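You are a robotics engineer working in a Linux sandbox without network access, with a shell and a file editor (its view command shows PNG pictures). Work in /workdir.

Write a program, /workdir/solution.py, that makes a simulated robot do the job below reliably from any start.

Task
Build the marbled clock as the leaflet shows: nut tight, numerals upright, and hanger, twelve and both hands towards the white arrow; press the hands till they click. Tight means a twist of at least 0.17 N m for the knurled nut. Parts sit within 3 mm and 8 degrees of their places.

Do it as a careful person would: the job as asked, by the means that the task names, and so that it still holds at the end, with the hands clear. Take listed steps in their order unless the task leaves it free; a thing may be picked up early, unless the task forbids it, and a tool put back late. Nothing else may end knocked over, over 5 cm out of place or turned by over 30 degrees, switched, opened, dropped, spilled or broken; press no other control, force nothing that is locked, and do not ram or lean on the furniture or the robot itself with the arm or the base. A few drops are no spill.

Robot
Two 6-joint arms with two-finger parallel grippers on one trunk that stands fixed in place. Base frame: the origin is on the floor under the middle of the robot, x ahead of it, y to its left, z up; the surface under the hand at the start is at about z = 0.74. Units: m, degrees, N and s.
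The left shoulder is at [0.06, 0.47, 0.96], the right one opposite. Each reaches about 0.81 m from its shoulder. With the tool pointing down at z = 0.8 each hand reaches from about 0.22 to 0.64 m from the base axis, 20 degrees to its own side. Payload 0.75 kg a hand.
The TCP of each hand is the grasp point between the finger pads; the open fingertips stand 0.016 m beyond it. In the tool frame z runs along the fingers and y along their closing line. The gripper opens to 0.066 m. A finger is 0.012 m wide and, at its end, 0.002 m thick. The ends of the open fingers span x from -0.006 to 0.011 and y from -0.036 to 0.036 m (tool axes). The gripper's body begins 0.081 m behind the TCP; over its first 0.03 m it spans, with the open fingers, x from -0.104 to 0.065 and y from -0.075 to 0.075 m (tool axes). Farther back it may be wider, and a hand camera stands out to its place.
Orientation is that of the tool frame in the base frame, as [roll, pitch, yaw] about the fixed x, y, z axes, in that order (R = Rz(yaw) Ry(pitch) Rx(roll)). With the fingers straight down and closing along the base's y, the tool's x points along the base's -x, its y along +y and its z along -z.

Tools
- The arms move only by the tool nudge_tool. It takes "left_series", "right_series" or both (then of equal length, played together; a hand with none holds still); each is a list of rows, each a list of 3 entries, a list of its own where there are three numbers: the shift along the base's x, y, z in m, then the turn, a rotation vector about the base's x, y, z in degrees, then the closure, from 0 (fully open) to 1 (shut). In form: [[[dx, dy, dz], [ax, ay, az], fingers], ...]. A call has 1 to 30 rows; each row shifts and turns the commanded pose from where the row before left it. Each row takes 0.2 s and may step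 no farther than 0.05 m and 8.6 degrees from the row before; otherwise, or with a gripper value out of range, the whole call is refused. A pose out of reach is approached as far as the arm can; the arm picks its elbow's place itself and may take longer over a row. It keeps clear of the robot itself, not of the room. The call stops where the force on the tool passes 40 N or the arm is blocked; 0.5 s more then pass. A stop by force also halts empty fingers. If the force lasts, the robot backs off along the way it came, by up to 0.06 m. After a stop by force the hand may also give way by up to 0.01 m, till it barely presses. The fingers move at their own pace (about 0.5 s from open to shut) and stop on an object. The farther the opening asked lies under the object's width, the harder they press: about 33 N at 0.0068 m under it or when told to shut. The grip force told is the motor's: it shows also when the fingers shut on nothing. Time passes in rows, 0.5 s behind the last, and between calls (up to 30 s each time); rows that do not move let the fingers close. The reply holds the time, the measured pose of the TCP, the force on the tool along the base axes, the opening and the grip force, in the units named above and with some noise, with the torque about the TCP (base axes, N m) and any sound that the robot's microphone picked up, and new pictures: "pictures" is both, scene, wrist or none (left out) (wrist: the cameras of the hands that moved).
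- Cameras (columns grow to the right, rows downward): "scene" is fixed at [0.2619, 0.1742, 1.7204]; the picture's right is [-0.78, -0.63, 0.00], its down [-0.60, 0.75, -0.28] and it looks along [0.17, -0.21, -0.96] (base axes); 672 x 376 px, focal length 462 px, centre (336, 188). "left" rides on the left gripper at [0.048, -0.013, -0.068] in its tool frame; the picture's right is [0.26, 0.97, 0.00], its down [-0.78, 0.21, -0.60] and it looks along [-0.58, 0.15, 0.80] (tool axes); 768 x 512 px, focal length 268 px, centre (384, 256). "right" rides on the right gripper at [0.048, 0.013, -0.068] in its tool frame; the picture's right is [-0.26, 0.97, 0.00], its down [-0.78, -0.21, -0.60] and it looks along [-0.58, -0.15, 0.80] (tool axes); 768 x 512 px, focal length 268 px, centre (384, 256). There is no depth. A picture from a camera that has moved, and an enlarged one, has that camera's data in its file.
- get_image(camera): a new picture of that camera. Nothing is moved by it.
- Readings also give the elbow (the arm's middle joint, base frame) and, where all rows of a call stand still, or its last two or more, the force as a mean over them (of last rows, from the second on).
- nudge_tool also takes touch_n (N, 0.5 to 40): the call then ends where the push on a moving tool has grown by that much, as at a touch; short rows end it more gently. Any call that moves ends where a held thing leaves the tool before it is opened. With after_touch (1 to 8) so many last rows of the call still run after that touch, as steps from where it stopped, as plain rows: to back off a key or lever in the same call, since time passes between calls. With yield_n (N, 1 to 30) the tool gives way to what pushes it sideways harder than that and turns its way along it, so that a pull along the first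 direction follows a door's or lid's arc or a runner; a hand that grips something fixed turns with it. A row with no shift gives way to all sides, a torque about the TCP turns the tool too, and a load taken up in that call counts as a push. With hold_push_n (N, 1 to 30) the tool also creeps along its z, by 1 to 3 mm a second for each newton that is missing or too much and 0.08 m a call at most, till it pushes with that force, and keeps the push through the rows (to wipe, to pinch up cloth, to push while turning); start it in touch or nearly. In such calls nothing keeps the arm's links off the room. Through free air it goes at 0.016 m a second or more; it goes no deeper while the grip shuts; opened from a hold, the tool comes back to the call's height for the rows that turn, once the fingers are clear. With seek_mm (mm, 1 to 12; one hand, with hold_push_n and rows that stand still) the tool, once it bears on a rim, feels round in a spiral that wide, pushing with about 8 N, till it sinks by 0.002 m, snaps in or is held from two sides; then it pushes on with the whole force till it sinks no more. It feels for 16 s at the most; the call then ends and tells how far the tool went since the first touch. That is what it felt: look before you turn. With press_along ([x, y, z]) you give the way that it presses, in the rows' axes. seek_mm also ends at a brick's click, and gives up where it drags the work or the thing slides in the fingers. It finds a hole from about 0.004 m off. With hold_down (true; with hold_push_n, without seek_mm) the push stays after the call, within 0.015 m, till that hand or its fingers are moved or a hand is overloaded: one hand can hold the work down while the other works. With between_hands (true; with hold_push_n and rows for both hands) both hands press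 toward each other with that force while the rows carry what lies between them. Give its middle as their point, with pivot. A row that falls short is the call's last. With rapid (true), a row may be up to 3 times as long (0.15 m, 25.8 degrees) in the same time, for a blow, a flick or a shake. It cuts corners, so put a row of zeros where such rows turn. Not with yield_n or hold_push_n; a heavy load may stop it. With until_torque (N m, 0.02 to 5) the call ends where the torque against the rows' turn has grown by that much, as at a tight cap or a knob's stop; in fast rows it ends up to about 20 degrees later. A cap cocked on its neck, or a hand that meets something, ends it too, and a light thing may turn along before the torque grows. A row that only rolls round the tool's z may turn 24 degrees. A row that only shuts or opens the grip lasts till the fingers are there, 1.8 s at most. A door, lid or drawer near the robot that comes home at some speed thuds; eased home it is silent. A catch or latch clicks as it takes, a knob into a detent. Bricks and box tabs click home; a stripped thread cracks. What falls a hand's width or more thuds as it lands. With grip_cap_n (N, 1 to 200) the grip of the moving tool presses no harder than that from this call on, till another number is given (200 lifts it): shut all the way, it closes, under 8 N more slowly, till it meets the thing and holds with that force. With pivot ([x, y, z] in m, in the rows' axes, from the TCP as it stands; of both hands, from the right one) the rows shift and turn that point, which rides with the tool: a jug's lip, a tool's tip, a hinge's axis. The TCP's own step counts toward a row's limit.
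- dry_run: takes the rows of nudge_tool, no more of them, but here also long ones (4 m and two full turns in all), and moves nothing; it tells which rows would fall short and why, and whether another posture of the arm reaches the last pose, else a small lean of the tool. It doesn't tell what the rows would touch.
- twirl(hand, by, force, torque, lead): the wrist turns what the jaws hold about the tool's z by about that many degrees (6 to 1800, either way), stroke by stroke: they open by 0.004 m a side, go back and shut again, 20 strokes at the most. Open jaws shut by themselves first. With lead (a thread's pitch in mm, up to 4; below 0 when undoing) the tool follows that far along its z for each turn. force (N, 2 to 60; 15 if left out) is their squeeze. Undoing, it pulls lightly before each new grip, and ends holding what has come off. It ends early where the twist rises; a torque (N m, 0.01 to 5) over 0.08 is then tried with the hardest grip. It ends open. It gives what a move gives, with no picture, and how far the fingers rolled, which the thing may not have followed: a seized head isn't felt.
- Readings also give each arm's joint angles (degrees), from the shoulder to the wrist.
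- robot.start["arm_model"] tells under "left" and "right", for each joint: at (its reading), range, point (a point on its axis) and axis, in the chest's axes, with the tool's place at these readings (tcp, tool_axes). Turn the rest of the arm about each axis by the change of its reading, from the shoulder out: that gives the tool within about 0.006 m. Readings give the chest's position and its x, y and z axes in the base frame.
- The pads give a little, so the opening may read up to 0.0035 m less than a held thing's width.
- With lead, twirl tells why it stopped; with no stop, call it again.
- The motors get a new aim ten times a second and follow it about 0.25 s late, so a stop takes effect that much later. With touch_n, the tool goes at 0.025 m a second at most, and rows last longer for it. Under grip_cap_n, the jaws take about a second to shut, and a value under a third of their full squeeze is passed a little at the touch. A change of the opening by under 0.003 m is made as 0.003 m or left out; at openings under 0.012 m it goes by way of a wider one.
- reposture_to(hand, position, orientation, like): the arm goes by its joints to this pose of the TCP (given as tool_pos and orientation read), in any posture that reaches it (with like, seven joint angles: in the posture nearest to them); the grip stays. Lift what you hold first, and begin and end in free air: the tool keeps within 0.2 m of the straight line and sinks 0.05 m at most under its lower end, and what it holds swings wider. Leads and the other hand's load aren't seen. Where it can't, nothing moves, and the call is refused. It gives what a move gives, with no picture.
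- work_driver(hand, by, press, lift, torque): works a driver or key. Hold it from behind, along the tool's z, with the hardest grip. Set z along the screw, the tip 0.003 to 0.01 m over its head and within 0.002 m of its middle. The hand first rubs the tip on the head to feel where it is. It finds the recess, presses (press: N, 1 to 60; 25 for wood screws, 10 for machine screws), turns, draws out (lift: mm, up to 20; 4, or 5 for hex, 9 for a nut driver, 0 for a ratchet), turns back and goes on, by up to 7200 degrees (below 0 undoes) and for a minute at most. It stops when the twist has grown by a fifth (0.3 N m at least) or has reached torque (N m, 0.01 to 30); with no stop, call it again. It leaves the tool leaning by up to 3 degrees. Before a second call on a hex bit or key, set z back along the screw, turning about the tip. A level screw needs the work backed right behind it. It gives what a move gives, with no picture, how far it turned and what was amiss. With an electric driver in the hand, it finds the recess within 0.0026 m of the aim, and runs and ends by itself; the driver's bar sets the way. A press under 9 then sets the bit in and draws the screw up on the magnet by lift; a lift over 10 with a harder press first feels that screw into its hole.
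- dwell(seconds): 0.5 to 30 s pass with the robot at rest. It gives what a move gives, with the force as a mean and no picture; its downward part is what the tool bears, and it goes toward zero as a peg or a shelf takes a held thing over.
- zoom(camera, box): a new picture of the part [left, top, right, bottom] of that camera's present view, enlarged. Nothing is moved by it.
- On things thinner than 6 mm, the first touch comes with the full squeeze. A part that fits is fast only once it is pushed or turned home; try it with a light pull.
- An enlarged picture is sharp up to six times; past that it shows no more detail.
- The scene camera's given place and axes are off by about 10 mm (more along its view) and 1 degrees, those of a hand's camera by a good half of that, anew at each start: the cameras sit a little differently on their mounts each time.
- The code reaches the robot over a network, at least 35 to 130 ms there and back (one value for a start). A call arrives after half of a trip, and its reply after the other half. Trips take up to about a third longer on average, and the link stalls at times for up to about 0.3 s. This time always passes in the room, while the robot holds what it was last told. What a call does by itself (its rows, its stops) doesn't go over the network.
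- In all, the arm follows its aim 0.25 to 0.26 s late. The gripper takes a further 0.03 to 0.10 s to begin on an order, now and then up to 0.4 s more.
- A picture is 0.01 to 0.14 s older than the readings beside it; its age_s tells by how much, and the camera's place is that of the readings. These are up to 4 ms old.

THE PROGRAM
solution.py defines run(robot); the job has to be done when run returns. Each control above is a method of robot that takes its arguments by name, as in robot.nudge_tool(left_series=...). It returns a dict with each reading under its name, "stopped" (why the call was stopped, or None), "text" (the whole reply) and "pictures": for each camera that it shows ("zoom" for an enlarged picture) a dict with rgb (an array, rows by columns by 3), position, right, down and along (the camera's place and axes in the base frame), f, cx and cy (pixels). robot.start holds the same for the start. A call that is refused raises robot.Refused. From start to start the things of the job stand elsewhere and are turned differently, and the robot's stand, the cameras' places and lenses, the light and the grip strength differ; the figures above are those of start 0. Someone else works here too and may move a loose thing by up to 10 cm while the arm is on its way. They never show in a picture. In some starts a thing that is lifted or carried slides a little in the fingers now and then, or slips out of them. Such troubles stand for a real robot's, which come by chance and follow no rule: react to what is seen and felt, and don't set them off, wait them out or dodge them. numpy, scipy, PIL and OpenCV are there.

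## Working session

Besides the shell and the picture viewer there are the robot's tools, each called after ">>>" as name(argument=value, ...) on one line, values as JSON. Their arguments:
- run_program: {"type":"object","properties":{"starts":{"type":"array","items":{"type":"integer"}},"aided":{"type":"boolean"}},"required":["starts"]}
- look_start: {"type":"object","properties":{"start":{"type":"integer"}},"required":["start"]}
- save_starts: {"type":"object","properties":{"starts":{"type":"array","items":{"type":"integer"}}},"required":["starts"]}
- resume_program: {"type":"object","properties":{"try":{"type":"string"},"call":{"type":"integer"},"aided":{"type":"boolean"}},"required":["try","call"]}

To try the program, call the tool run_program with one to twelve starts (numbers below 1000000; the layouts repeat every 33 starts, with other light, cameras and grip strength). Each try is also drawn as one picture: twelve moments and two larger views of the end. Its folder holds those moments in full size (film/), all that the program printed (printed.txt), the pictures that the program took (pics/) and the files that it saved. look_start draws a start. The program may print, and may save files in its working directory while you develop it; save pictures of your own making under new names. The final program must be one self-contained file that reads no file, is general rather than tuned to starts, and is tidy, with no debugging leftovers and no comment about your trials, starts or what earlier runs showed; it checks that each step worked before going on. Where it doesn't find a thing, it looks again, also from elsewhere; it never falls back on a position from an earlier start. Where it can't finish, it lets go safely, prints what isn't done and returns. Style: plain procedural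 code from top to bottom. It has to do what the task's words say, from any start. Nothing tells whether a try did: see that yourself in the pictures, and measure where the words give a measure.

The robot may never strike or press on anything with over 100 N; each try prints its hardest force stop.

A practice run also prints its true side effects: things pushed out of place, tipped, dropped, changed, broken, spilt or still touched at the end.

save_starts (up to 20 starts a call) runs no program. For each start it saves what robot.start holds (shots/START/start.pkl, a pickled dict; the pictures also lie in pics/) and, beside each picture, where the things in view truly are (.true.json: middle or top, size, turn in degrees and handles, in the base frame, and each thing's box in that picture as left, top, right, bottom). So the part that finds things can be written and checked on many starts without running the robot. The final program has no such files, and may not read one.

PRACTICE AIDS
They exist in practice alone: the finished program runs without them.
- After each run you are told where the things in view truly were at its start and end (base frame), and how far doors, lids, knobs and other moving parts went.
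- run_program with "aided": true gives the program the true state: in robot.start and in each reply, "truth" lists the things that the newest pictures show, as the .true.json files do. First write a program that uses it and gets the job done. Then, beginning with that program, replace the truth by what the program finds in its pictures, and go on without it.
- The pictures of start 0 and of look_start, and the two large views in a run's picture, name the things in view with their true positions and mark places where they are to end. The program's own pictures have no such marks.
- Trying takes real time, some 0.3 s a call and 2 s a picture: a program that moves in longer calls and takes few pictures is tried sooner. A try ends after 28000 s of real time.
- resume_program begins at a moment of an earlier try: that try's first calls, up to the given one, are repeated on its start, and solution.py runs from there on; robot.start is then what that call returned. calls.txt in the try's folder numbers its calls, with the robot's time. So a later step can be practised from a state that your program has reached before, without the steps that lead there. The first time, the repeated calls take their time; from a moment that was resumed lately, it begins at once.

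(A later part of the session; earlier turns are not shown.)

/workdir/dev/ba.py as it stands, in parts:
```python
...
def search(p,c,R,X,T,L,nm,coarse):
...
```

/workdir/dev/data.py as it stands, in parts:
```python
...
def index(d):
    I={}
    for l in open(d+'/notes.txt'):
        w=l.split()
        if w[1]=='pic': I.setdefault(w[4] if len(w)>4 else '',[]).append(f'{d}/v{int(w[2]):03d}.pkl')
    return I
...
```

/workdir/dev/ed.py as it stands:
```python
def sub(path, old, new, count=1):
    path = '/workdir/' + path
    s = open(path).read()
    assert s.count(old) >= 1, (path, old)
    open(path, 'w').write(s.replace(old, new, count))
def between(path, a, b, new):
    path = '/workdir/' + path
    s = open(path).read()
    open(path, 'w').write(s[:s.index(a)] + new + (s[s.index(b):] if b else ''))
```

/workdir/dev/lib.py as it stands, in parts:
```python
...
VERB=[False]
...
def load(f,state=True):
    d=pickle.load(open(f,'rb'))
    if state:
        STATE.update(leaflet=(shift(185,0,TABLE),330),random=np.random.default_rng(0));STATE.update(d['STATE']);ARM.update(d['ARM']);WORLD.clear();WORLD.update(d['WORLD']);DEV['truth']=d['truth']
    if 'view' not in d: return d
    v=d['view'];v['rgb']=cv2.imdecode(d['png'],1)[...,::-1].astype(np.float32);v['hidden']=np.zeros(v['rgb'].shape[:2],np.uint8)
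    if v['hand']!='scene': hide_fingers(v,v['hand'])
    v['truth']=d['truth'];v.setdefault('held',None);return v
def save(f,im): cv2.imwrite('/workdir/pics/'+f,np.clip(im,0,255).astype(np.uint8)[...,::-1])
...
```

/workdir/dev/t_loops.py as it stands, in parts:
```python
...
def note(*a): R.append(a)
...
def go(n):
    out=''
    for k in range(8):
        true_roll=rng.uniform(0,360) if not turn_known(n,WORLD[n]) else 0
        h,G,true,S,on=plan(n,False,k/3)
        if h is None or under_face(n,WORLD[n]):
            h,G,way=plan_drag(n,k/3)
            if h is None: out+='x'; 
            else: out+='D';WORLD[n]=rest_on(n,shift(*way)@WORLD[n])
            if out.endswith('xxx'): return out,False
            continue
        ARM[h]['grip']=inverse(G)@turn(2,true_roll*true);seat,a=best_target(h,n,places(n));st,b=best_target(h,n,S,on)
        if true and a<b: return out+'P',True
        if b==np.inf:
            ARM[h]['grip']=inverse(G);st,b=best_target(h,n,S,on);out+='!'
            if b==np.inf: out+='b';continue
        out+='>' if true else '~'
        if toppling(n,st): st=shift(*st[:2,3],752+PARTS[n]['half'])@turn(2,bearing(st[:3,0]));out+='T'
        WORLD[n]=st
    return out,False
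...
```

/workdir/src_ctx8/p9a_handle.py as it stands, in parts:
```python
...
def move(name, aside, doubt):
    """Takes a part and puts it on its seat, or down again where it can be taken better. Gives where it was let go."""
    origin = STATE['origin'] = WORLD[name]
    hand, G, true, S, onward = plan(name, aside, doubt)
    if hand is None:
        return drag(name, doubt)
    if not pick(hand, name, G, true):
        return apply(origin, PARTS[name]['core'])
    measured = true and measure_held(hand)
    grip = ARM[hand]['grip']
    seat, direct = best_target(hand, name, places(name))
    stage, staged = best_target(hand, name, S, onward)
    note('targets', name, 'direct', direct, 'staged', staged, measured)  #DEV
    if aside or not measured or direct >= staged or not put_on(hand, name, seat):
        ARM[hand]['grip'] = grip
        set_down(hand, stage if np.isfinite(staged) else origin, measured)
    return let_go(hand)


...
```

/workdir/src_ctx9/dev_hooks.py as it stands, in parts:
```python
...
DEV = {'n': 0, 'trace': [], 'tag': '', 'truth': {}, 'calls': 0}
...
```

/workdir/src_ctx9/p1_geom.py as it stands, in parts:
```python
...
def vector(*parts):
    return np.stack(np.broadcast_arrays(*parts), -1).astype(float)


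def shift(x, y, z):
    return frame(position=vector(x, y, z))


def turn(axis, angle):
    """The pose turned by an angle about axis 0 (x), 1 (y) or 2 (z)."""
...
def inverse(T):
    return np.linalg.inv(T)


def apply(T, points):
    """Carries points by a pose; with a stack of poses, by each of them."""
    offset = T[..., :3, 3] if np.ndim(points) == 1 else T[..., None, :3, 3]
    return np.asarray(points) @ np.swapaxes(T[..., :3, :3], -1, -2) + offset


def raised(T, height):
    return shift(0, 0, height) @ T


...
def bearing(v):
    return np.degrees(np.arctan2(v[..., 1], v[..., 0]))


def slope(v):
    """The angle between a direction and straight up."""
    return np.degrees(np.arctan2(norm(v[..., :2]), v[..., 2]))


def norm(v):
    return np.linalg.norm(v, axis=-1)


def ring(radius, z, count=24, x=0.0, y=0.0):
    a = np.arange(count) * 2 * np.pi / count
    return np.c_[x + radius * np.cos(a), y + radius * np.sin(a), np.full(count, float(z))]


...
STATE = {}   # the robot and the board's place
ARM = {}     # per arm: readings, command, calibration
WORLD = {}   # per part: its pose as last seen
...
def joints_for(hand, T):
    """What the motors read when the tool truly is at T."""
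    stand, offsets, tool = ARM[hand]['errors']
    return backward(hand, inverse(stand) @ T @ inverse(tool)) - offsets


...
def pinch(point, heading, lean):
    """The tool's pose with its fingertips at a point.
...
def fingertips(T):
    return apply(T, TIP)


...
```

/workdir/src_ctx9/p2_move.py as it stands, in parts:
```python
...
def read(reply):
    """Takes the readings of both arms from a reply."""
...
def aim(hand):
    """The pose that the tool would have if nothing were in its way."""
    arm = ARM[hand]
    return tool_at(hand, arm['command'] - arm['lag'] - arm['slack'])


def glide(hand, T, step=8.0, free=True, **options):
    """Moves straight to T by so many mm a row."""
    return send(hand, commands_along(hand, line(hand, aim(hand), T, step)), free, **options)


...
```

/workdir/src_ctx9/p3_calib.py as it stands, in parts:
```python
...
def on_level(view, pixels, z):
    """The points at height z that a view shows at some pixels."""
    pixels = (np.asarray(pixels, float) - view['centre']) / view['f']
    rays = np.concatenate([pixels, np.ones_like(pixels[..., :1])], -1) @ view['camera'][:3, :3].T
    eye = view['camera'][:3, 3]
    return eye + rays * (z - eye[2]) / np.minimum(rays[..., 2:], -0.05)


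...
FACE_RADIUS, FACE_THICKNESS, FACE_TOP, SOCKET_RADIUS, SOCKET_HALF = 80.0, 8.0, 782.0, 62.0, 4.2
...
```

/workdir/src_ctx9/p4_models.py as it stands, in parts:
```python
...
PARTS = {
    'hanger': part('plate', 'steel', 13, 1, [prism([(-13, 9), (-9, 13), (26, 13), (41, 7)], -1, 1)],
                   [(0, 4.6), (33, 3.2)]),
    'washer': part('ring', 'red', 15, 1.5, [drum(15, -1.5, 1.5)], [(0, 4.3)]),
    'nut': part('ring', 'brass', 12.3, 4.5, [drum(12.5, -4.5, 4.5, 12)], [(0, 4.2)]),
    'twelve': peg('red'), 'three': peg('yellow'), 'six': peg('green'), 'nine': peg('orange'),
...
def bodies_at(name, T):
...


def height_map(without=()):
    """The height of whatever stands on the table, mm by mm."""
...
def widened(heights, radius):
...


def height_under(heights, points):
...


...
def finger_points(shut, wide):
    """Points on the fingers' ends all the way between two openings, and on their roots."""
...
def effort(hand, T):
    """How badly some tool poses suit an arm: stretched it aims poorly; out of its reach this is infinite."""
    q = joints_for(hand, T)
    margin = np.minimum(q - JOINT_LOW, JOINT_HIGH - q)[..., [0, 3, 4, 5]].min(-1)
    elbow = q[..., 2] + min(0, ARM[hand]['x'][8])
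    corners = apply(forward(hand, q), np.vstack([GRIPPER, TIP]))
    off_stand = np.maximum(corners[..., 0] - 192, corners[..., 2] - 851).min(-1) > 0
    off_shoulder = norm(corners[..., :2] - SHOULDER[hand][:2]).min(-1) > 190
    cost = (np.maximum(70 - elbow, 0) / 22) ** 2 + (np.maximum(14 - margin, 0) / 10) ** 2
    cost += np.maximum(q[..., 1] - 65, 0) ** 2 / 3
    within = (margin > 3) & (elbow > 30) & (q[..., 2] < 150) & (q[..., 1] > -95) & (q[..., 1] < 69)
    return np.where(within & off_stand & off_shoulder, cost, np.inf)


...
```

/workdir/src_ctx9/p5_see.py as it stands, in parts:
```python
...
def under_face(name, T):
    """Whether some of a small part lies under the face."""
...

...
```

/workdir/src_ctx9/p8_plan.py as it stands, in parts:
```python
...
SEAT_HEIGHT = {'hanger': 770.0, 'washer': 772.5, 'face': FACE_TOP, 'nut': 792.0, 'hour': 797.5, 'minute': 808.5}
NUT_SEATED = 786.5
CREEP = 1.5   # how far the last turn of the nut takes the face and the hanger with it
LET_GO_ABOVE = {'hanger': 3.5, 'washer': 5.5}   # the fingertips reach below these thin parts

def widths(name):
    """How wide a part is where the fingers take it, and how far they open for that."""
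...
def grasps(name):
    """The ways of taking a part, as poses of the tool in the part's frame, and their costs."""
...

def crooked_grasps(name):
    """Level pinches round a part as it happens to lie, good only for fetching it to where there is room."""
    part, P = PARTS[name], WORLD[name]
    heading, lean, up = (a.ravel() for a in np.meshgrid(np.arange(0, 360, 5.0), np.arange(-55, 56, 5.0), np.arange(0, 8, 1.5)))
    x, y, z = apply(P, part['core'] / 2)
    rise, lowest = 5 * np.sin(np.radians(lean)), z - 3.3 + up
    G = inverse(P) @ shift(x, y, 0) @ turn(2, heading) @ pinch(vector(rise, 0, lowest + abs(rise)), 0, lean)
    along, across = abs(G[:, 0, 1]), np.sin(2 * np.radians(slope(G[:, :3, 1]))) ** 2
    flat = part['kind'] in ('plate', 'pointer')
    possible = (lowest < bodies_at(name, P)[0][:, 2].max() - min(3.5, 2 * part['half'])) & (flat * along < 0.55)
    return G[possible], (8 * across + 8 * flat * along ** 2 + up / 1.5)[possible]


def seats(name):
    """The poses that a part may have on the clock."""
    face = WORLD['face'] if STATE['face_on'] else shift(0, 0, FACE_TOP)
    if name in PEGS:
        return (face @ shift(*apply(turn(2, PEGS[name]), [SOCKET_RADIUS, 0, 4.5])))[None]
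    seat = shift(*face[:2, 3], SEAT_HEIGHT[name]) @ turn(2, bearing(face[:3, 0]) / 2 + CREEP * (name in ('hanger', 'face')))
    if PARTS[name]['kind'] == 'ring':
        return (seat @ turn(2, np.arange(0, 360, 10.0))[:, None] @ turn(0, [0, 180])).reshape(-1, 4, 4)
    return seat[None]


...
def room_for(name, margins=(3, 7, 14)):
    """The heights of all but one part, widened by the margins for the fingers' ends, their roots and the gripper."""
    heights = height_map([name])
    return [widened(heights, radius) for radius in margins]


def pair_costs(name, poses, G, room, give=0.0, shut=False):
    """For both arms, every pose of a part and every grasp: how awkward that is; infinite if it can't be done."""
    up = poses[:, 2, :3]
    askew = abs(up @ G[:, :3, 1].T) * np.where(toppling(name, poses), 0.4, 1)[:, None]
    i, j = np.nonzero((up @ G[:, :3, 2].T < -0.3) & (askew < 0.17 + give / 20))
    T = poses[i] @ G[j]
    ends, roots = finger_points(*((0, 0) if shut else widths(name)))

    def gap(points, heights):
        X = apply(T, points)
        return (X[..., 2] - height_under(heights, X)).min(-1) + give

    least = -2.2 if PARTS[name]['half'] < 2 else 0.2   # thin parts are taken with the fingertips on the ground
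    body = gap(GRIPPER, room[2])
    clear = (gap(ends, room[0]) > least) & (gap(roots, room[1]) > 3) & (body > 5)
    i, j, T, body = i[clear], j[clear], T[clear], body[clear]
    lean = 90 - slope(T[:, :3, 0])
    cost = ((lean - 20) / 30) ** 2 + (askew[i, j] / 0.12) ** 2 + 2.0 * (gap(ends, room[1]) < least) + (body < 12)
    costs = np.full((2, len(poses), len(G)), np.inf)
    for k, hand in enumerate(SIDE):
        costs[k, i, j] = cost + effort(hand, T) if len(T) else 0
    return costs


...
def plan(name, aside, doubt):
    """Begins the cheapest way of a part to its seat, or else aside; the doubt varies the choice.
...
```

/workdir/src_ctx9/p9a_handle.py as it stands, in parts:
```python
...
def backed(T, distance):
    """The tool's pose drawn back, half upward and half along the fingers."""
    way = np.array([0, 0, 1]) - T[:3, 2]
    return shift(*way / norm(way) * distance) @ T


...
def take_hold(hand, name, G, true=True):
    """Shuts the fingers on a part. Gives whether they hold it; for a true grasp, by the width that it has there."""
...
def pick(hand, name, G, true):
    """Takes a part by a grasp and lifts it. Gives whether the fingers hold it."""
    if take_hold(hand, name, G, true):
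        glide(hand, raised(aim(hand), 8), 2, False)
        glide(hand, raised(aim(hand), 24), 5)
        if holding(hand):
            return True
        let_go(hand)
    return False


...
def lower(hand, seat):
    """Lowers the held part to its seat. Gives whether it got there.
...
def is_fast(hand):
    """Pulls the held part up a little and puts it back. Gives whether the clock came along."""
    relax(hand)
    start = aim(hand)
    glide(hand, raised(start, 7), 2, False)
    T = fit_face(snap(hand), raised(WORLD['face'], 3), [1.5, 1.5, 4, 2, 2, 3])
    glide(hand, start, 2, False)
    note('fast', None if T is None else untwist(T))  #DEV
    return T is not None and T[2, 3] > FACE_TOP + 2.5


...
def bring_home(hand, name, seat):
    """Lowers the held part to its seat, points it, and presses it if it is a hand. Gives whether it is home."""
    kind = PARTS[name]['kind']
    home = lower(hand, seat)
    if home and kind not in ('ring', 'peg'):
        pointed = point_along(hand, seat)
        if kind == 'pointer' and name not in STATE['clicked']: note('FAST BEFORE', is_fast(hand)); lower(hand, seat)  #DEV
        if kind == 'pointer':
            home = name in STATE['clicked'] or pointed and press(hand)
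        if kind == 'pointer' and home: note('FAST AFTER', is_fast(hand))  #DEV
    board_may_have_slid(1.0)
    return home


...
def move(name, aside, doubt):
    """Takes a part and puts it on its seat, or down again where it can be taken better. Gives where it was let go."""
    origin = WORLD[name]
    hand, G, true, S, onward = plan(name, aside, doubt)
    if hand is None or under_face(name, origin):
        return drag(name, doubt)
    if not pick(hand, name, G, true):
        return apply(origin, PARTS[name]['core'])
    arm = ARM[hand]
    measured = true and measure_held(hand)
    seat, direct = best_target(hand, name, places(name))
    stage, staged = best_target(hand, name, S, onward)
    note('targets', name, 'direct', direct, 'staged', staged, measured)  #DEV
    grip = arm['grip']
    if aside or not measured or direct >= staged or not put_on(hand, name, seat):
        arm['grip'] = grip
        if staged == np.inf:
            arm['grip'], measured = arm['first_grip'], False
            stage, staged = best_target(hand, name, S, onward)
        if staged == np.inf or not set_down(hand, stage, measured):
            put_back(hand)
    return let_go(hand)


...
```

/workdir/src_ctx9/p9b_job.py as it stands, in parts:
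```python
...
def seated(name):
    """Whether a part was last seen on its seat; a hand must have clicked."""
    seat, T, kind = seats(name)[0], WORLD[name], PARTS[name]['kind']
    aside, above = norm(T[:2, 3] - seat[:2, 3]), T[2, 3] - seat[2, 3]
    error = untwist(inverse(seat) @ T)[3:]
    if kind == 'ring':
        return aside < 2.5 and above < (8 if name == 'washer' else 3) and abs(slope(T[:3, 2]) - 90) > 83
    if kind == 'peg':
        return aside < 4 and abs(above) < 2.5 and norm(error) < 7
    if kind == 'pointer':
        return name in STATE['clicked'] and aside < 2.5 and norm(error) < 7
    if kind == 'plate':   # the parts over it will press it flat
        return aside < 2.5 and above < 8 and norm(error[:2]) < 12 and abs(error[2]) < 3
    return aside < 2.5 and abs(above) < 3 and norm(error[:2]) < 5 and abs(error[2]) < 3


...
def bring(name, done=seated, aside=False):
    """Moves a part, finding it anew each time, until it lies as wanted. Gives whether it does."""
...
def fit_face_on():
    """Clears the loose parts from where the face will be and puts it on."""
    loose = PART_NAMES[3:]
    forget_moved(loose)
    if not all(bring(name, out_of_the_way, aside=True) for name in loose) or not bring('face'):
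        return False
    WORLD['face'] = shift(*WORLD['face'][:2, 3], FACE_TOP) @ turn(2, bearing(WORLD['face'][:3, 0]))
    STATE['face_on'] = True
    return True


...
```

```bash
cd /workdir && cat src/p5_see.py; grep -n "^FACE_\|^BOARD\|^TABLE\|^POST\|^SHAFT\|^SOCKET" src/*.py
```

```text
# ---------------------------------------------------------------- seeing the small parts

# Per colour: the range of its hue (the bearing of its chroma) and its least strength.
HUES = {'red': (-25, 15, 0.5), 'green': (-135, -108, 0.4), 'yellow': (-102, -62, 0.36), 'orange': (-98, -58, 0.3),
        'brass': (-112, -62, 0.36), 'wood': (-62, -42, 0.33)}
ARROW = np.array([[91, -14, BOARD], [91, 14, BOARD], [121, 0, BOARD]])


def hue_mask(rgb, colour):
    tint = vector(*chroma(rgb))
    low, high, least = HUES[colour]
    mask = (bearing(tint) > low) & (bearing(tint) < high) & (norm(tint) > least)
    return mask | (rgb[..., :2].min(-1) > 250) if colour == 'brass' else mask


def grey_mask(view, rgb, colour):
    """Where a view is grey, and lighter or darker than the board or the table about it."""
    red, blue = chroma(rgb)
    grey = (red > -0.085) & (red < 0.09) & (blue > -0.2) & (blue < 0.16) & (view['hidden'] == 0)
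    x, y, _ = np.moveaxis(on_level(view, vector(*np.indices(grey.shape)[::-1]), BOARD), -1, 0)
    on_board = (abs(x) < 159.5) & (abs(y) < 299.5)
    table = ~on_board & grey & (x > -195) & (x < 230) & (abs(y) < 330)
    light, green = rgb[..., 1], on_board & (greenness(rgb) > 0.5)
    board_light = np.percentile(light[green], 70) if green.sum() > 500 else 150
    sigma = 20 * view['f'] / (view['camera'][2, 3] - BOARD) / 8
    around = [cv2.resize(blur(np.float32(a[::8, ::8]), sigma), grey.shape[::-1]) for a in (light * table, table)]
    table_light = (around[0] + 0.01 * board_light) / (around[1] + 0.008)
    if colour == 'black':
        dark = (rgb.max(-1) < 0.33 * board_light) & (red < 0.15)
        return dark | grey & np.where(on_board, light < board_light, light < 0.6 * table_light)
    least = 0.55 * board_light
    return grey & np.where(on_board, light > least, light > np.minimum(1.1 * table_light, 250))


def colour_mask(view, name):
    """1 where a view has a part's colour, 0 where it hasn't, and a half where that can't be told."""
    rgb, colour = blur(view['rgb'], 0.8), PARTS[name]['colour']
    mask = hue_mask(rgb, colour) if colour in HUES else grey_mask(view, rgb, colour)
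    unknown = view['hidden'].copy()
    if colour in ('white', 'steel', 'brass') and not view['held']:
        paint(unknown, project(view, ARROW))
    mask = ndimage.binary_fill_holes(mask & (unknown == 0))
    return np.where(unknown > 0, 0.5, mask).astype(np.float32)


def pixels_per_mm(view, point):
    return view['f'] / apply(inverse(view['camera']), point)[2]


def face_rims(name, eye):
    """The edges of the flat side that a part turns to an eye, which is given in the part's frame."""
    part = PARTS[name]
    z = np.sign(eye[2]) * part['half']
    rims = [round_rim(radius, z, 16, x, hole=True) for x, radius in part['holes']]
    if part['kind'] != 'plate':
        rims.append(round_rim(part['radius'] - (0.8 if part['kind'] == 'peg' and z > 0 else 0), z, 48))
    return np.vstack(rims) if abs(eye[2]) > 0.3 * norm(eye) else np.zeros((0, 6))


def part_edges(view, name, T, reach, mask=None):
    """Finds a part's edges within so many mm of a pose: by its outline in a mask, or else all of them by contrast.

    Gives the points in the part's frame, the edges' pixels, their normals and which were found.
    """
    camera, bodies = inverse(T) @ view['camera'], PARTS[name]['bodies']
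    scale = pixels_per_mm(view, T[:3, 3])
    points, normals = outline(view, bodies, camera, scale)
    if PARTS[name]['kind'] == 'peg':
        points, normals = points[points[:, 2] > -4.51], normals[points[:, 2] > -4.51]
    rims = face_rims(name, camera[:3, 3])
    if mask is None and len(rims):
        points, normals = np.vstack([points, rims[:, :3]]), np.vstack([normals, rim_normals(view, rims, camera)])
    pixels = project(view, points, camera)
    seen = sample(view['hidden'] if mask is None else np.uint8(mask == 0.5), pixels[None], 1)[0] == 0
    if seen.sum() < 8:
        return points[:0], pixels[:0], normals[:0], seen[:0]
    edges, found = search_edges(view, pixels[seen], normals[seen], max(reach * scale, 1.5), mask)
    return points[seen], edges, normals[seen], found


def fit_part(name, views, guess, spread, reaches, masks=None, axes=np.eye(4), start=None):
    """Lays a part's edges over those in some views. Gives its pose and the share of edges that agree.

    The spread tells how far the guess may be off along and about the axes.
    """
    prior = np.diag(1 / np.asarray(spread, float) ** 2)
    about = frame(axes[:3, :3], guess[:3, 3])
    rest = inverse(about) @ guess
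    v = np.zeros(6) if start is None else untwist(inverse(about) @ start @ inverse(rest))
    scales = [pixels_per_mm(view, guess[:3, 3]) for view in views]
    if min(scales) < 0:
        return guess, 0.0
    for reach in reaches:
        matches = [part_edges(view, name, about @ twist(v) @ rest, reach, mask)
                   for view, mask in zip(views, masks or [None] * len(views))]

        def misfit(v):
            T = about @ twist(v) @ rest
            return np.concatenate([((project(view, apply(T, points)) - edges) * normals).sum(1)[found] / scale
                                   for view, scale, (points, edges, normals, found) in zip(views, scales, matches)])

        v, _ = solve_pose(misfit, v, prior, reach / 3, 2)
    count = sum(len(match[0]) for match in matches)
    return about @ twist(v) @ rest, (abs(misfit(v)) < reaches[-1] / 2).sum() / max(count, 30 * len(views))


def under_face(name, T):
    """Whether some of a small part lies under the face."""
    if name == 'face' or 'face' not in WORLD:
        return False
    corners = np.vstack(bodies_at(name, T)) - WORLD['face'][:3, 3]
    return norm(corners[:, :2]).min() < FACE_RADIUS + 2 and corners[:, 2].min() < -14


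def gap_under(name, T, heights):
    """How far a part is from resting on what is under it; on the clock and on the face that can't be told."""
    on_face = 'face' in WORLD and norm((T - WORLD['face'])[:2, 3]) < FACE_RADIUS and not under_face(name, T)
    if on_face or norm(T[:2, 3]) < 30:
        return 0.0
    points = np.vstack(bodies_at(name, T) + [T[:3, 3] - [0, 0, PARTS[name]['half']]])
    return (points[:, 2] - height_under(heights, points)).min()


def attitudes(name):
    """Ways in which a part might lie, each with all its turns about the vertical that must be told apart."""
    kind, yaws = PARTS[name]['kind'], turn(2, np.arange(0, 360, 4.0))
    if kind == 'plate':
        return [yaws]
    if kind == 'pointer':
        return [yaws @ turn(1, 8 * abs(np.sin(np.radians(roll)))) @ turn(0, roll) for roll in range(0, 360, 45)]
    return [turn(2, [yaw]) @ turn(1, tilt) for tilt, step in ((0, 360), (22, 60), (43, 30), (66, 30), (88, 24))
            for yaw in range(0, 360, step)]


def stem_evidence(views, T):
    """From -1 to 1: whether a peg's stem shows where this pose puts it in sight."""
    votes = []
    for view in views:
        eye = apply(inverse(T), view['camera'][:3, 3])
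        colours = sample(view['rgb'], project(view, apply(T, rectangle(-2, 2, -2, 2, -10)))[None])
        votes.append((2 * hue_mask(colours, 'wood').mean() - 1) * (eye[2] < 0.3 * norm(eye)))
    return np.mean(votes)


def squared(T):
    """The pose made level or upright, where it is nearly so."""
    axis = np.cross(T[:3, 2], [0, 0, 1]) + 1e-9
    excess = (slope(T[:3, 2]) + 45) % 90 - 45
    return frame((twist(np.r_[0, 0, 0, axis / norm(axis) * excess * (abs(excess) < 13)]) @ T)[:3, :3], T[:3, 3])


def search_part(name, views, around):
    """Finds how a part lies near a place, in views from two sides. Gives its pose and a score, 0 if it isn't there."""
    part, heights = PARTS[name], height_map(WORLD)
    masks = [colour_mask(view, name) for view in views]
    coarse, fine = ([blur(mask, sigma * pixels_per_mm(view, around)) for view, mask in zip(views, masks)]
                    for sigma in (0.5 * part['radius'], 1.0))

    def cover(images, points):
        return sum(sample(image, project(view, points)) for view, image in zip(views, images))

    steps = np.arange(-26, 27, 1.0)
    grid = around * [1, 1, 0] + vector(steps[:, None, None], steps[:, None], np.arange(742, 805, 1.0))
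    core = grid.reshape(-1, 3)[cover(coarse, grid).argmax()]
    places = shift(*(core + 3 * np.array(list(itertools.product((0, -1, 1), repeat=3)))).T)
    skin = part['skin']
    rough = []
    for turns in attitudes(name):
        guesses = (places[:, None] @ turns @ shift(*-part['core'])).reshape(-1, 4, 4)
        guess = guesses[cover(fine, apply(guesses, skin)).mean(-1).argmax()]
        rough.append(fit_part(name, views, guess, [6, 6, 6, 2, 2, 4], (4, 2.5, 1.5), masks))
    tries = []
    for T, outline_share in rough[:1] + sorted(rough[1:], key=lambda fit: -fit[1])[:7]:
        for T in [T, T @ turn(0, 180)] if part['kind'] == 'peg' else [T]:
            T, share = fit_part(name, views, T, [2, 2, 2, 6, 6, 6], FINE)
            stem = stem_evidence(views, T) if part['kind'] == 'peg' else 0
            afloat = max(abs(gap_under(name, T, heights)) - 2, 0)
            tries.append((share + 0.5 * outline_share + 0.2 * stem - 0.03 * afloat, share, outline_share, T))
    score, share, outline_share, T = max(tries, key=lambda entry: entry[0])
    gap = gap_under(name, squared(T), heights)
    resting = raised(squared(T), -gap * (abs(gap) < 9))
    poses, shares = zip(*(fit_part(name, [view], resting, [3, 3, 0.1, 0.1, 0.1, 4], (4, 2.5) + FINE) for view in views))
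    if np.mean(shares) > share - 0.1 and norm(poses[0][:3, 3] - poses[1][:3, 3]) < 4:
        T = poses[0] @ twist(untwist(inverse(poses[0]) @ poses[1]) / 2)
        score += max(0, np.mean(shares) - share) / 2
    note('search', name, T[:3, 3], 'tilt', slope(T[:3, 2]), 'outline', outline_share, 'share', share, 'gap', gap, np.mean(shares), score)  #DEV
    return T, score * (score > 0.75 and share > 0.4 and outline_share > 0.5)


# The pegs' numerals in cells of 0.5 mm; the middle of the head lies under the ninth row.
NUMERALS = dict(zip(PEGS, zip(*(row.split() for row in """
......++.........+++++.... .....++++..... .....++++..... .....+++......
....####+.......#######+.. ...########... ....######+... ...+######+...
..+######......#########+. ..##########.. ...########+.. ..#########...
.+#######.....####+.+####. .+###...+###.. ..####..+###.. ..###+..####..
.###+####.....###+...+###. .+##+....###+. ..###....++... .+###....###..
.++..####.....+++....+###. .........###.. .+##+......... .###+....###+.
.....####............####. ........+###.. .###+..++..... .###+....+###.
.....####...........+###+. .....++####... .###+#####+... .####....####.
.....####..........+####.. .....####+.... .##########+.. .+###+..+####.
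.....####.........+####... .....######... .####+..+###.. ..###########.
.....####........+####.... ........+###.. .###+....###+. ...######+###.
.....####.......#####..... .........+##+. .###+....+##+. ....++++.+##+.
.....####......+###+...... ..++.....+###. .+##+....+##+. .........###+.
.....####.....+###+....... .###+....####. .+###....###+. ..+++....###..
.....####.....####+++++++. .+###+..+###+. ..###+..+###.. ..###+..###+..
.###########+.###########+ ..##########.. ..+########+.. ..#########...
.###########+.###########+ ...+#######... ...+######+... ...#######....
.+++++++++++..+++++++++++. .....++++..... ......+++..... .....+++......
.......................... .............. .............. ..............
.......................... .............. .............. ..............
.......................... .............. +++++++++++++. +++++++++++++.
.......................... .............. ############## ##############
.......................... .............. ############## ##############
""".strip().splitlines()))))


def read_numeral(name, views, T):
    """Turns a peg's pose about its axis until its x points up the numeral. Gives that and how well it matches."""
    views = [view for view in views if slope(apply(inverse(T), view['camera'][:3, 3]) - [0, 0, 4.5]) < 68]
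    if not views:
        return T, 0.0
    images = [np.log(blur(view['rgb'][..., 1], 0.3 * pixels_per_mm(view, T[:3, 3])) + 10) for view in views]
    steps = 8.75 - 0.5 * np.arange(36)
    grid = vector(steps[:, None], steps, 4.5)
    inside = norm(grid[..., :2]) < 8.8
    x, y, _ = grid[inside].T
    shades = np.linalg.qr(np.array([x ** i * y ** j for i in range(4) for j in range(4 - i)]).T)[0]

    def detail(values):
        values = values - values @ shades @ shades.T
        return values / (norm(values)[..., None] + 1e-6)

    cells = np.array([['.+#'.index(c) for c in row.center(36, '.')] for row in NUMERALS[name]], np.float32)
    ink = detail(blur(np.pad(cells, ((9, 4), (0, 0))), 0.7)[inside])

    def match(turns):
        points = apply(T @ shift(*np.indices((5, 5)).reshape(2, -1, 1) * 0.4 - 0.8, 0) @ turn(2, turns), grid[inside])
        return np.mean([abs(detail(sample(image, project(view, points))) @ ink).max(0)
                        for view, image in zip(views, images)], 0)

    turns = np.arange(0, 360, 6.0)
    turns = turns[match(turns).argmax()] + np.arange(-5, 5.1, 0.5)
    scores = match(turns)
    return T @ turn(2, turns[scores.argmax()]), scores.max()
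src/p3_calib.py:185:TABLE, BOARD, RACK_TOP, POST_TOP, SHAFT_TOP = 740.0, 752.0, 762.1, 773.1, 807.0
src/p3_calib.py:186:FACE_RADIUS, FACE_THICKNESS, FACE_TOP, SOCKET_RADIUS, SOCKET_HALF = 80.0, 8.0, 782.0, 62.0, 4.2
src/p3_calib.py:204:BOARD_RIM = rim(rectangle(-159.5, 159.5, -299.5, 299.5, BOARD), 9)
src/p3_calib.py:211:FACE_RIM = round_rim(FACE_RADIUS, 0, 120)
src/p3_calib.py:212:SOCKET_RIMS = np.vstack([rim(apply(turn(2, a) @ shift(SOCKET_RADIUS, 0, 0), rectangle(
src/p6_face.py:5:FACE_DETAIL = np.vstack([SOCKET_RIMS, round_rim(SOCKET_HALF, 0, 16, hole=True)])
```

```bash
cd /workdir && cat > /tmp/d1.py <<'E'
exec(open('/workdir/dev/lib.py').read())
VERB[0]=True
load('runs/046_start112/v131.pkl');name='nut'
WORLD[name]=shift(-73.6,-50.5,756.5)
G,pref=grasps(name);room=room_for(name);T=WORLD[name]@G
ends,roots=finger_points(*widths(name))
X=apply(T,ends);g=X[...,2]-height_under(room[0],X)
for i in np.argsort(-g.min(-1)*(T[:,2,2]<-0.3)+100*(T[:,2,2]>=-0.3))[:8]:
    k=g[i].argmin();print(bearing(T[i,:3,0]).round(),(90-slope(T[i,:3,0])).round(),g[i].min().round(1),X[i,k],norm(X[i,k,:2]))
im=np.clip((room[0][650-150:650+150,450-150:450+150]-740)*4,0,255)
save('a.png',cv2.resize(np.dstack([im]*3),None,fx=2,fy=2,interpolation=0))
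E
python3 /tmp/d1.py; grep -n "def paint" -A8 src/*.py
```

```text
-150.0 -65.0 -19.7 [-74.5  -35.66 762.26] 82.5905257424597
-140.0 -65.0 -19.7 [-59.96 -56.42 762.26] 82.32991542683291
30.0 65.0 -19.8 [-74.52 -35.67 762.2 ] 82.62002104935189
40.0 65.0 -19.8 [-59.98 -56.44 762.2 ] 82.359450967738
-150.0 -55.0 -20.6 [-74.22 -35.5  761.39] 82.27246623917041
-140.0 -55.0 -20.6 [-59.72 -56.21 761.39] 82.01142023170414
30.0 55.0 -20.7 [-74.25 -35.52 761.33] 82.31249628438518
40.0 55.0 -20.7 [-59.75 -56.24 761.33] 82.05150529702932
src/p3_calib.py:37:def paint(mask, pixels, value=1):
src/p3_calib.py-38-    """Fills the convex hull of some pixels."""
src/p3_calib.py-39-    corners = np.round(np.clip(pixels, -20000, 20000) * 16).astype(np.int32)
src/p3_calib.py-40-    cv2.fillConvexPoly(mask, cv2.convexHull(corners), value, shift=4)
src/p3_calib.py-41-
src/p3_calib.py-42-
src/p3_calib.py-43-def grown(mask, radius):
src/p3_calib.py-44-    disc = cv2.getStructuringElement(cv2.MORPH_ELLIPSE, (2 * radius + 1, 2 * radius + 1))
src/p3_calib.py-45-    return cv2.dilate(mask.astype(np.uint8), disc) > 0
```

```bash
cd /workdir && ls exp; cat > dev/drags.py <<'E'
import glob,re,numpy as np,sys
for d in sorted(glob.glob('/workdir/runs/%s_start*'%sys.argv[1])):
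    try: L=open(d+'/notes.txt').read().split('\n')
    except: continue
    last={};pend=None;pl=''
    for l in L:
        w=l.split()
        if len(w)<3: continue
        if w[1]=='plan' and w[2]=='drag': pl=' '.join(w[-2:])+' cost '+w[5]
        if w[1]=='search' and float(w[-1])>0.7:
            m=re.search(r'\[(.*?)\] tilt ([-\d.]+)',l);p=np.array(m.group(1).split(),float)
            if pend and pend[0]==w[2] and pend[1] is not None:
                print(d.split('/')[-1],w[2],pend[1][0].round(),'tilt',pend[1][1],'way',pend[2].round()[:2],'went',(p-pend[1][0]).round(),'tilt',m.group(2),pl,pend[3]);pend=None
            last[w[2]]=(p,m.group(2))
        if w[1]=='drag': pend=(w[2],last.get(w[2]),np.array(re.search(r'\[(.*?)\]',l).group(1).split(),float),l[l.index('height'):][:12])
E
python3 dev/drags.py '0[2-9]*' | grep -v 046_start112
```

```text
common.py
common_old.py
e1.py
e10.py
e11.py
e12.py
e13.py
e14.py
e15.py
e16.py
e17.py
e18.py
e19.py
e2.py
e20.py
e3.py
e4.py
e5.py
e6.py
e7.py
e8.py
e9.py
full.py
041_start4 hour [ 170. -130.  744.] tilt 0.01 way [ 17. -42.] went [ 18. -41.   0.] tilt 0.01 60.0 40.0 cost 2.15 height -0.29
043_start0 hanger [ 95.  16. 753.] tilt 0.0 way [ 8. 18.] went [-0.  6. -0.] tilt 0.0 60.0 35 cost 1.57 height 2.1 [
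043_start0 hanger [ 95.  21. 753.] tilt 0.01 way [ 0. 45.] went [-2. 10.  0.] tilt 0.0 60.0 35 cost 0.76 height 2.35 
045_start105 hour [-118. -253.  763.] tilt 89.95 way [ 14. -14.] went [-1. -1. -2.] tilt 90.0 10.0 15 cost 0.38 height -1.42
045_start105 hour [-118. -253.  760.] tilt 90.01 way [-14.  14.] went [ 0. -1.  0.] tilt 90.0 120.0 15 cost 0.41 height 0.62 
046_start105 hour [-53. 139. 760.] tilt 90.01 way [-32. -32.] went [ -1. -12.  -4.] tilt 0.0 0.0 15 cost 0.08 height 0.87 
```

```bash
cd /workdir && cat dev/ed.py && cat > /tmp/ed1.py <<'E'
exec(open('/workdir/dev/ed.py').read())
p='src/p8_plan.py'
between(p,'def crooked_grasps(name):','def seats(name):','''def crooked_grasps(name):
    """Level pinches round a part as it happens to lie, good only for fetching it to where there is room.

    The pads must cover the part where it is widest between them, or they would squeeze it out.
    """
    part, P = PARTS[name], WORLD[name]
    choices = np.meshgrid(np.arange(0, 360, 5.0), np.arange(-55, 56, 5.0), np.arange(-1.5, 8, 1.5))
    heading, lean, up = (a.ravel() for a in choices)
    rise = 5 * np.sin(np.radians(lean))
    point = vector(rise, 0, abs(rise) - 3.3 + up)
    G = inverse(P) @ shift(*apply(P, part['core'] / 2)) @ turn(2, heading) @ pinch(point, 0, lean)
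    x, y, z = apply(inverse(G), np.vstack([part['bodies'][0] * [1, 1, share] for share in (1, 0.5, 0)])).T
    on_pad = (z < 15) & (x > -0.5 - 0.344 * (16 - z)) & (x < 7.4 + 0.196 * (16 - z))
    uncovered = np.ptp(y, axis=0) - np.where(on_pad, y, -99).max(0) + np.where(on_pad, y, 99).min(0)
    along = abs(G[:, 0, 1]) * (part['kind'] in ('plate', 'pointer'))
    across = np.sin(2 * np.radians(slope(G[:, :3, 1]))) ** 2
    possible = (uncovered < 3) & (along < 0.55)
    return G[possible], (8 * across + 8 * along ** 2 + 3 * uncovered + abs(up) / 1.5)[possible]


''')
sub(p,'''    """The heights of all but one part, widened by the margins for the fingers' ends, their roots and the gripper."""
    heights = height_map([name])
    return [widened(heights, radius) for radius in margins]
''','''    """The heights of all but one part, widened by the margins for the fingers' ends, their roots and the gripper,
    and the heights that the fingers' ends meet lower down than the face."""
    heights = height_map([name])
    aloft = [other for other, T in WORLD.items() if T[2, 3] > FACE_TOP - 5]
    return [widened(heights, radius) for radius in margins] + [widened(height_map([name] + aloft), margins[0])]
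''')
sub(p,'''    def gap(points, heights):
        X = apply(T, points)
        return (X[..., 2] - height_under(heights, X)).min(-1) + give
''','''    def gap(points, heights, low_down=None):
        X = apply(T, points)
        ground = height_under(heights, X)
        if low_down is not None:
            ground = np.where(X[..., 2] < BELOW_FACE, height_under(low_down, X), ground)
        return (X[..., 2] - ground).min(-1) + give
''')
sub(p,"clear = (gap(ends, room[0]) > least)","clear = (gap(ends, room[0], room[3]) > least)")
sub(p,"NUT_SEATED = 786.5\n","NUT_SEATED = 786.5\nBELOW_FACE = FACE_TOP - FACE_THICKNESS - 3\n")
sub(p,'''    if kind == 'ring':
        turns.append(turn(0, 180))
''','''    if kind == 'ring':
        turns.append(turn(0, 180))
    if kind in ('ring', 'peg') and 15 < min(tilt, 180 - tilt) < 75:
        turns += list(turns[0] @ turn(2, [-40, -20, 20, 40]))
''')
sub('src/p4_models.py',"(q[..., 1] < 69)","(q[..., 1] < 70)")
p='src/p5_see.py'
sub(p,'''[0] == 0
    if seen.sum() < 8:''','''[0] == 0
    if 'face' in WORLD and T[2, 3] < WORLD['face'][2, 3] - 14:
        seen &= from_face(on_level(view, pixels, WORLD['face'][2, 3] - 4)) > FACE_RADIUS + 3
    if seen.sum() < 8:''')
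between(p,'def under_face(name, T):','def gap_under','''def under_face(points):
    """Whether any of some points lie under the face, or nearly so."""
    if 'face' not in WORLD:
        return False
    return from_face(points).min() < FACE_RADIUS + 4 and points[..., 2].min() < WORLD['face'][2, 3] - 14


''')
sub(p,'''def part_edges(view''','''def from_face(points):
    """How far some points are from the face's axis."""
    return norm((points - WORLD['face'][:3, 3])[..., :2])


def part_edges(view''')
sub(p,'''    on_face = 'face' in WORLD and norm((T - WORLD['face'])[:2, 3]) < FACE_RADIUS and not under_face(name, T)
    if on_face or norm(T[:2, 3]) < 30:
        return 0.0
    points = np.vstack(bodies_at(name, T) + [T[:3, 3] - [0, 0, PARTS[name]['half']]])
    return''','''    points = np.vstack(bodies_at(name, T) + [T[:3, 3] - [0, 0, PARTS[name]['half']]])
    if norm(T[:2, 3]) < 30 or 'face' in WORLD and from_face(T[:3, 3]) < FACE_RADIUS and not under_face(points):
        return 0.0
    return''')
p='src/p9a_handle.py'
sub(p,'''    """The tool's pose drawn back, half upward and half along the fingers."""
    way = np.array([0, 0, 1]) - T[:3, 2]
''','''    """The tool's pose drawn back along the fingers, and as much upward unless the face is over them."""
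    way = np.array([0, 0, not under_face(fingertips(T) + ring(6, 0))]) - T[:3, 2]
''')
sub(p,'''    """Takes a part by a grasp and lifts it. Gives whether the fingers hold it."""
    if take_hold(hand, name, G, true):
''','''    """Takes a part by a grasp, slides it from under the face if need be, and lifts it. Gives whether it is held."""
    arm = ARM[hand]
    if take_hold(hand, name, G, true):
        while under_face(np.vstack(bodies_at(name, arm['origin']))):
            outward = shift(*(arm['origin'] - WORLD['face'])[:2, 3] * 6 / from_face(arm['origin'][:3, 3]), 0.3)
            arm['origin'] = outward @ arm['origin']
            glide(hand, outward @ aim(hand), 3, False)
''')
sub(p,"    if hand is None or under_face(name, origin):\n","    if hand is None:\n")
sub(p,"glide(hand, raised(start, 7), 2, False)","glide(hand, raised(start, 12), 2, False)")
sub(p,"raised(WORLD['face'], 3), [1.5, 1.5, 4, 2, 2, 3])","raised(WORLD['face'], 4), [1.5, 1.5, 5, 2, 2, 3])")
sub(p,'''        if kind == 'pointer' and name not in STATE['clicked']: note('FAST BEFORE', is_fast(hand)); lower(hand, seat)  #DEV
''','')
sub(p,'''        if kind == 'pointer' and home: note('FAST AFTER', is_fast(hand))  #DEV
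''','')
p='src/p9b_job.py'
sub(p,'''    if not all(bring(name, out_of_the_way, aside=True) for name in loose) or not bring('face'):
        return False
''','''    for name in loose:
        bring(name, out_of_the_way, aside=True)
    if not bring('face'):
        return False
''')
E
python3 /tmp/ed1.py && grep -n "under_face" src/*.py dev/*.py && sed -i 's/if h is None or under_face(n,WORLD\[n\]):/if h is None:/' dev/t_loops.py
cat > /tmp/d2.py <<'E'
exec(open('/workdir/dev/lib.py').read())
VERB[0]=True
load('runs/046_start112/cp_face.pkl');name='nut'
for r in (90,85,80,77,74):
  for n,z in (('nut',756.5),('three',763.5),('hour',756)):
    old=WORLD[n]
    WORLD[n]=turn(2,205)@shift(r,0,z)
    print(r,n);t=time.time();h,G,true,S,on=plan(n,False,0);print('   ',h,true,time.time()-t)
    WORLD[n]=old
load('runs/046_start108/cp_face.pkl');print(WORLD['nut'],slope(WORLD['nut'][:3,2]))
h,G,true,S,on=plan('nut',False,0);T=WORLD['nut']@G;print(h,true,bearing(T[:3,0]),90-slope(T[:3,0]),T[2,1],joints_for(h,T))
WORLD['nut']=shift(192.8,-64.8,744.5)
h,G,true,S,on=plan('nut',False,0);T=WORLD['nut']@G;print(h,true,bearing(T[:3,0]),90-slope(T[:3,0]),T[2,1])
E
python3 /tmp/d2.py
```

```text
def sub(path, old, new, count=1):
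    path = '/workdir/' + path
    s = open(path).read()
    assert s.count(old) >= 1, (path, old)
    open(path, 'w').write(s.replace(old, new, count))
def between(path, a, b, new):
    path = '/workdir/' + path
    s = open(path).read()
    open(path, 'w').write(s[:s.index(a)] + new + (s[s.index(b):] if b else ''))
src/p5_see.py:116:def under_face(points):
src/p5_see.py:126:    if norm(T[:2, 3]) < 30 or 'face' in WORLD and from_face(T[:3, 3]) < FACE_RADIUS and not under_face(points):
src/p9a_handle.py:14:    way = np.array([0, 0, not under_face(fingertips(T) + ring(6, 0))]) - T[:3, 2]
src/p9a_handle.py:143:        while under_face(np.vstack(bodies_at(name, arm['origin']))):
dev/t_loops.py:25:        if h is None or under_face(n,WORLD[n]):
90 nut
plan nut left total 2.06 lean 15.0 G [ 6.23 -0.   12.54] [0. 1. 0.]
    left True 1.9465200901031494
90 three
plan three left total 8.11 lean 15.0 G [ 6.23 -0.   12.54] [0. 1. 0.]
    left True 0.6603994369506836
90 hour
plan hour left total 9.41 lean 15.0 G [ 6.23 -0.   13.04] [0. 1. 0.]
    left True 0.22879409790039062
85 nut
plan nut right total 12.09 lean -45.0 G [ 5.3   0.   14.02] [ 0. -1.  0.]
    right True 1.968421220779419
85 three
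plan three right total inf lean -5.0 G [  4.45   0.   -12.77] [ 0. -1. -0.]
plan three right total inf lean -5.0 G [  4.45   0.   -12.77] [ 0. -1. -0.]
plan three right total inf lean -55.0 G [-6.35  2.96 11.34] [0.42 0.91 0.  ]
    None True 5.587076187133789
85 hour
plan hour right total 24.27 lean -45.0 G [ 5.3   0.   14.52] [ 0. -1.  0.]
    right True 0.22959613800048828
80 nut
plan nut right total inf lean -5.0 G [  4.45   0.   -12.77] [ 0. -1. -0.]
plan nut right total inf lean -5.0 G [  4.45   0.   -12.77] [ 0. -1. -0.]
plan nut right total inf lean -55.0 G [-6.35  2.96 11.34] [0.42 0.91 0.  ]
    None True 5.840029001235962
80 three
plan three right total inf lean -5.0 G [  4.45   0.   -12.77] [ 0. -1. -0.]
plan three right total inf lean -5.0 G [  4.45   0.   -12.77] [ 0. -1. -0.]
plan three right total inf lean -55.0 G [-6.35  2.96 11.34] [0.42 0.91 0.  ]
    None True 5.002304553985596
80 hour
plan hour right total inf lean -5.0 G [  4.45   0.   -13.27] [ 0. -1. -0.]
plan hour right total inf lean -5.0 G [  4.45   0.   -13.27] [ 0. -1. -0.]
plan hour right total inf lean -55.0 G [-6.35  2.96 11.34] [0.42 0.91 0.  ]
    None True 1.2173469066619873
77 nut
plan nut right total inf lean -5.0 G [  4.45   0.   -12.77] [ 0. -1. -0.]
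plan nut right total inf lean -5.0 G [  4.45   0.   -12.77] [ 0. -1. -0.]
plan nut right total inf lean -55.0 G [-6.35  2.96 11.34] [0.42 0.91 0.  ]
    None True 5.51499080657959
77 three
plan three right total inf lean -5.0 G [  4.45   0.   -12.77] [ 0. -1. -0.]
plan three right total inf lean -5.0 G [  4.45   0.   -12.77] [ 0. -1. -0.]
plan three right total inf lean -55.0 G [-6.35  2.96 11.34] [0.42 0.91 0.  ]
    None True 6.357104539871216
77 hour
plan hour right total inf lean -5.0 G [  4.45   0.   -13.27] [ 0. -1. -0.]
plan hour right total inf lean -5.0 G [  4.45   0.   -13.27] [ 0. -1. -0.]
plan hour right total inf lean -55.0 G [-6.35  2.96 11.34] [0.42 0.91 0.  ]
    None True 1.15938138961792
74 nut
plan nut right total inf lean -5.0 G [  4.45   0.   -12.77] [ 0. -1. -0.]
plan nut right total inf lean -5.0 G [  4.45   0.   -12.77] [ 0. -1. -0.]
plan nut right total inf lean -55.0 G [-6.35  2.96 11.34] [0.42 0.91 0.  ]
    None True 6.2731099128723145
74 three
plan three right total inf lean -5.0 G [  4.45   0.   -12.77] [ 0. -1. -0.]
plan three right total inf lean -5.0 G [  4.45   0.   -12.77] [ 0. -1. -0.]
plan three right total inf lean -55.0 G [-6.35  2.96 11.34] [0.42 0.91 0.  ]
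    None True 6.682660102844238
74 hour
plan hour right total inf lean -5.0 G [  4.45   0.   -13.27] [ 0. -1. -0.]
plan hour right total inf lean -5.0 G [  4.45   0.   -13.27] [ 0. -1. -0.]
plan hour right total inf lean -55.0 G [-6.35  2.96 11.34] [0.42 0.91 0.  ]
    None True 1.4985268115997314
[[  0.64  -0.07   0.76 166.24]
 [  0.11   0.99  -0.   -81.96]
 [ -0.76   0.08   0.65 752.38]
 [  0.     0.     0.     1.  ]] 49.65472204381832
plan nut right total inf lean 44.29 G [  4.45   0.   -12.77] [ 0. -1. -0.]
plan nut right total 36.57 lean -35.83 G [-10.01  -3.64   6.56] [-0.34  0.94  0.  ]
plan nut right total inf lean -55.0 G [-4.08  0.48 12.68] [-0.11 -0.99  0.  ]
right True -177.54785429713343 -35.82819720775163 0.3371862731558785 [36.21 65.41 48.13  8.38 25.39 21.34]
plan nut right total inf lean -5.0 G [  4.45   0.   -12.77] [ 0. -1. -0.]
plan nut right total inf lean -5.0 G [  4.45   0.   -12.77] [ 0. -1. -0.]
plan nut right total inf lean -55.0 G [ 7.    0.   11.34] [ 0. -1.  0.]
None True 180.0 -5.0 -1.2199866483456202e-16
```

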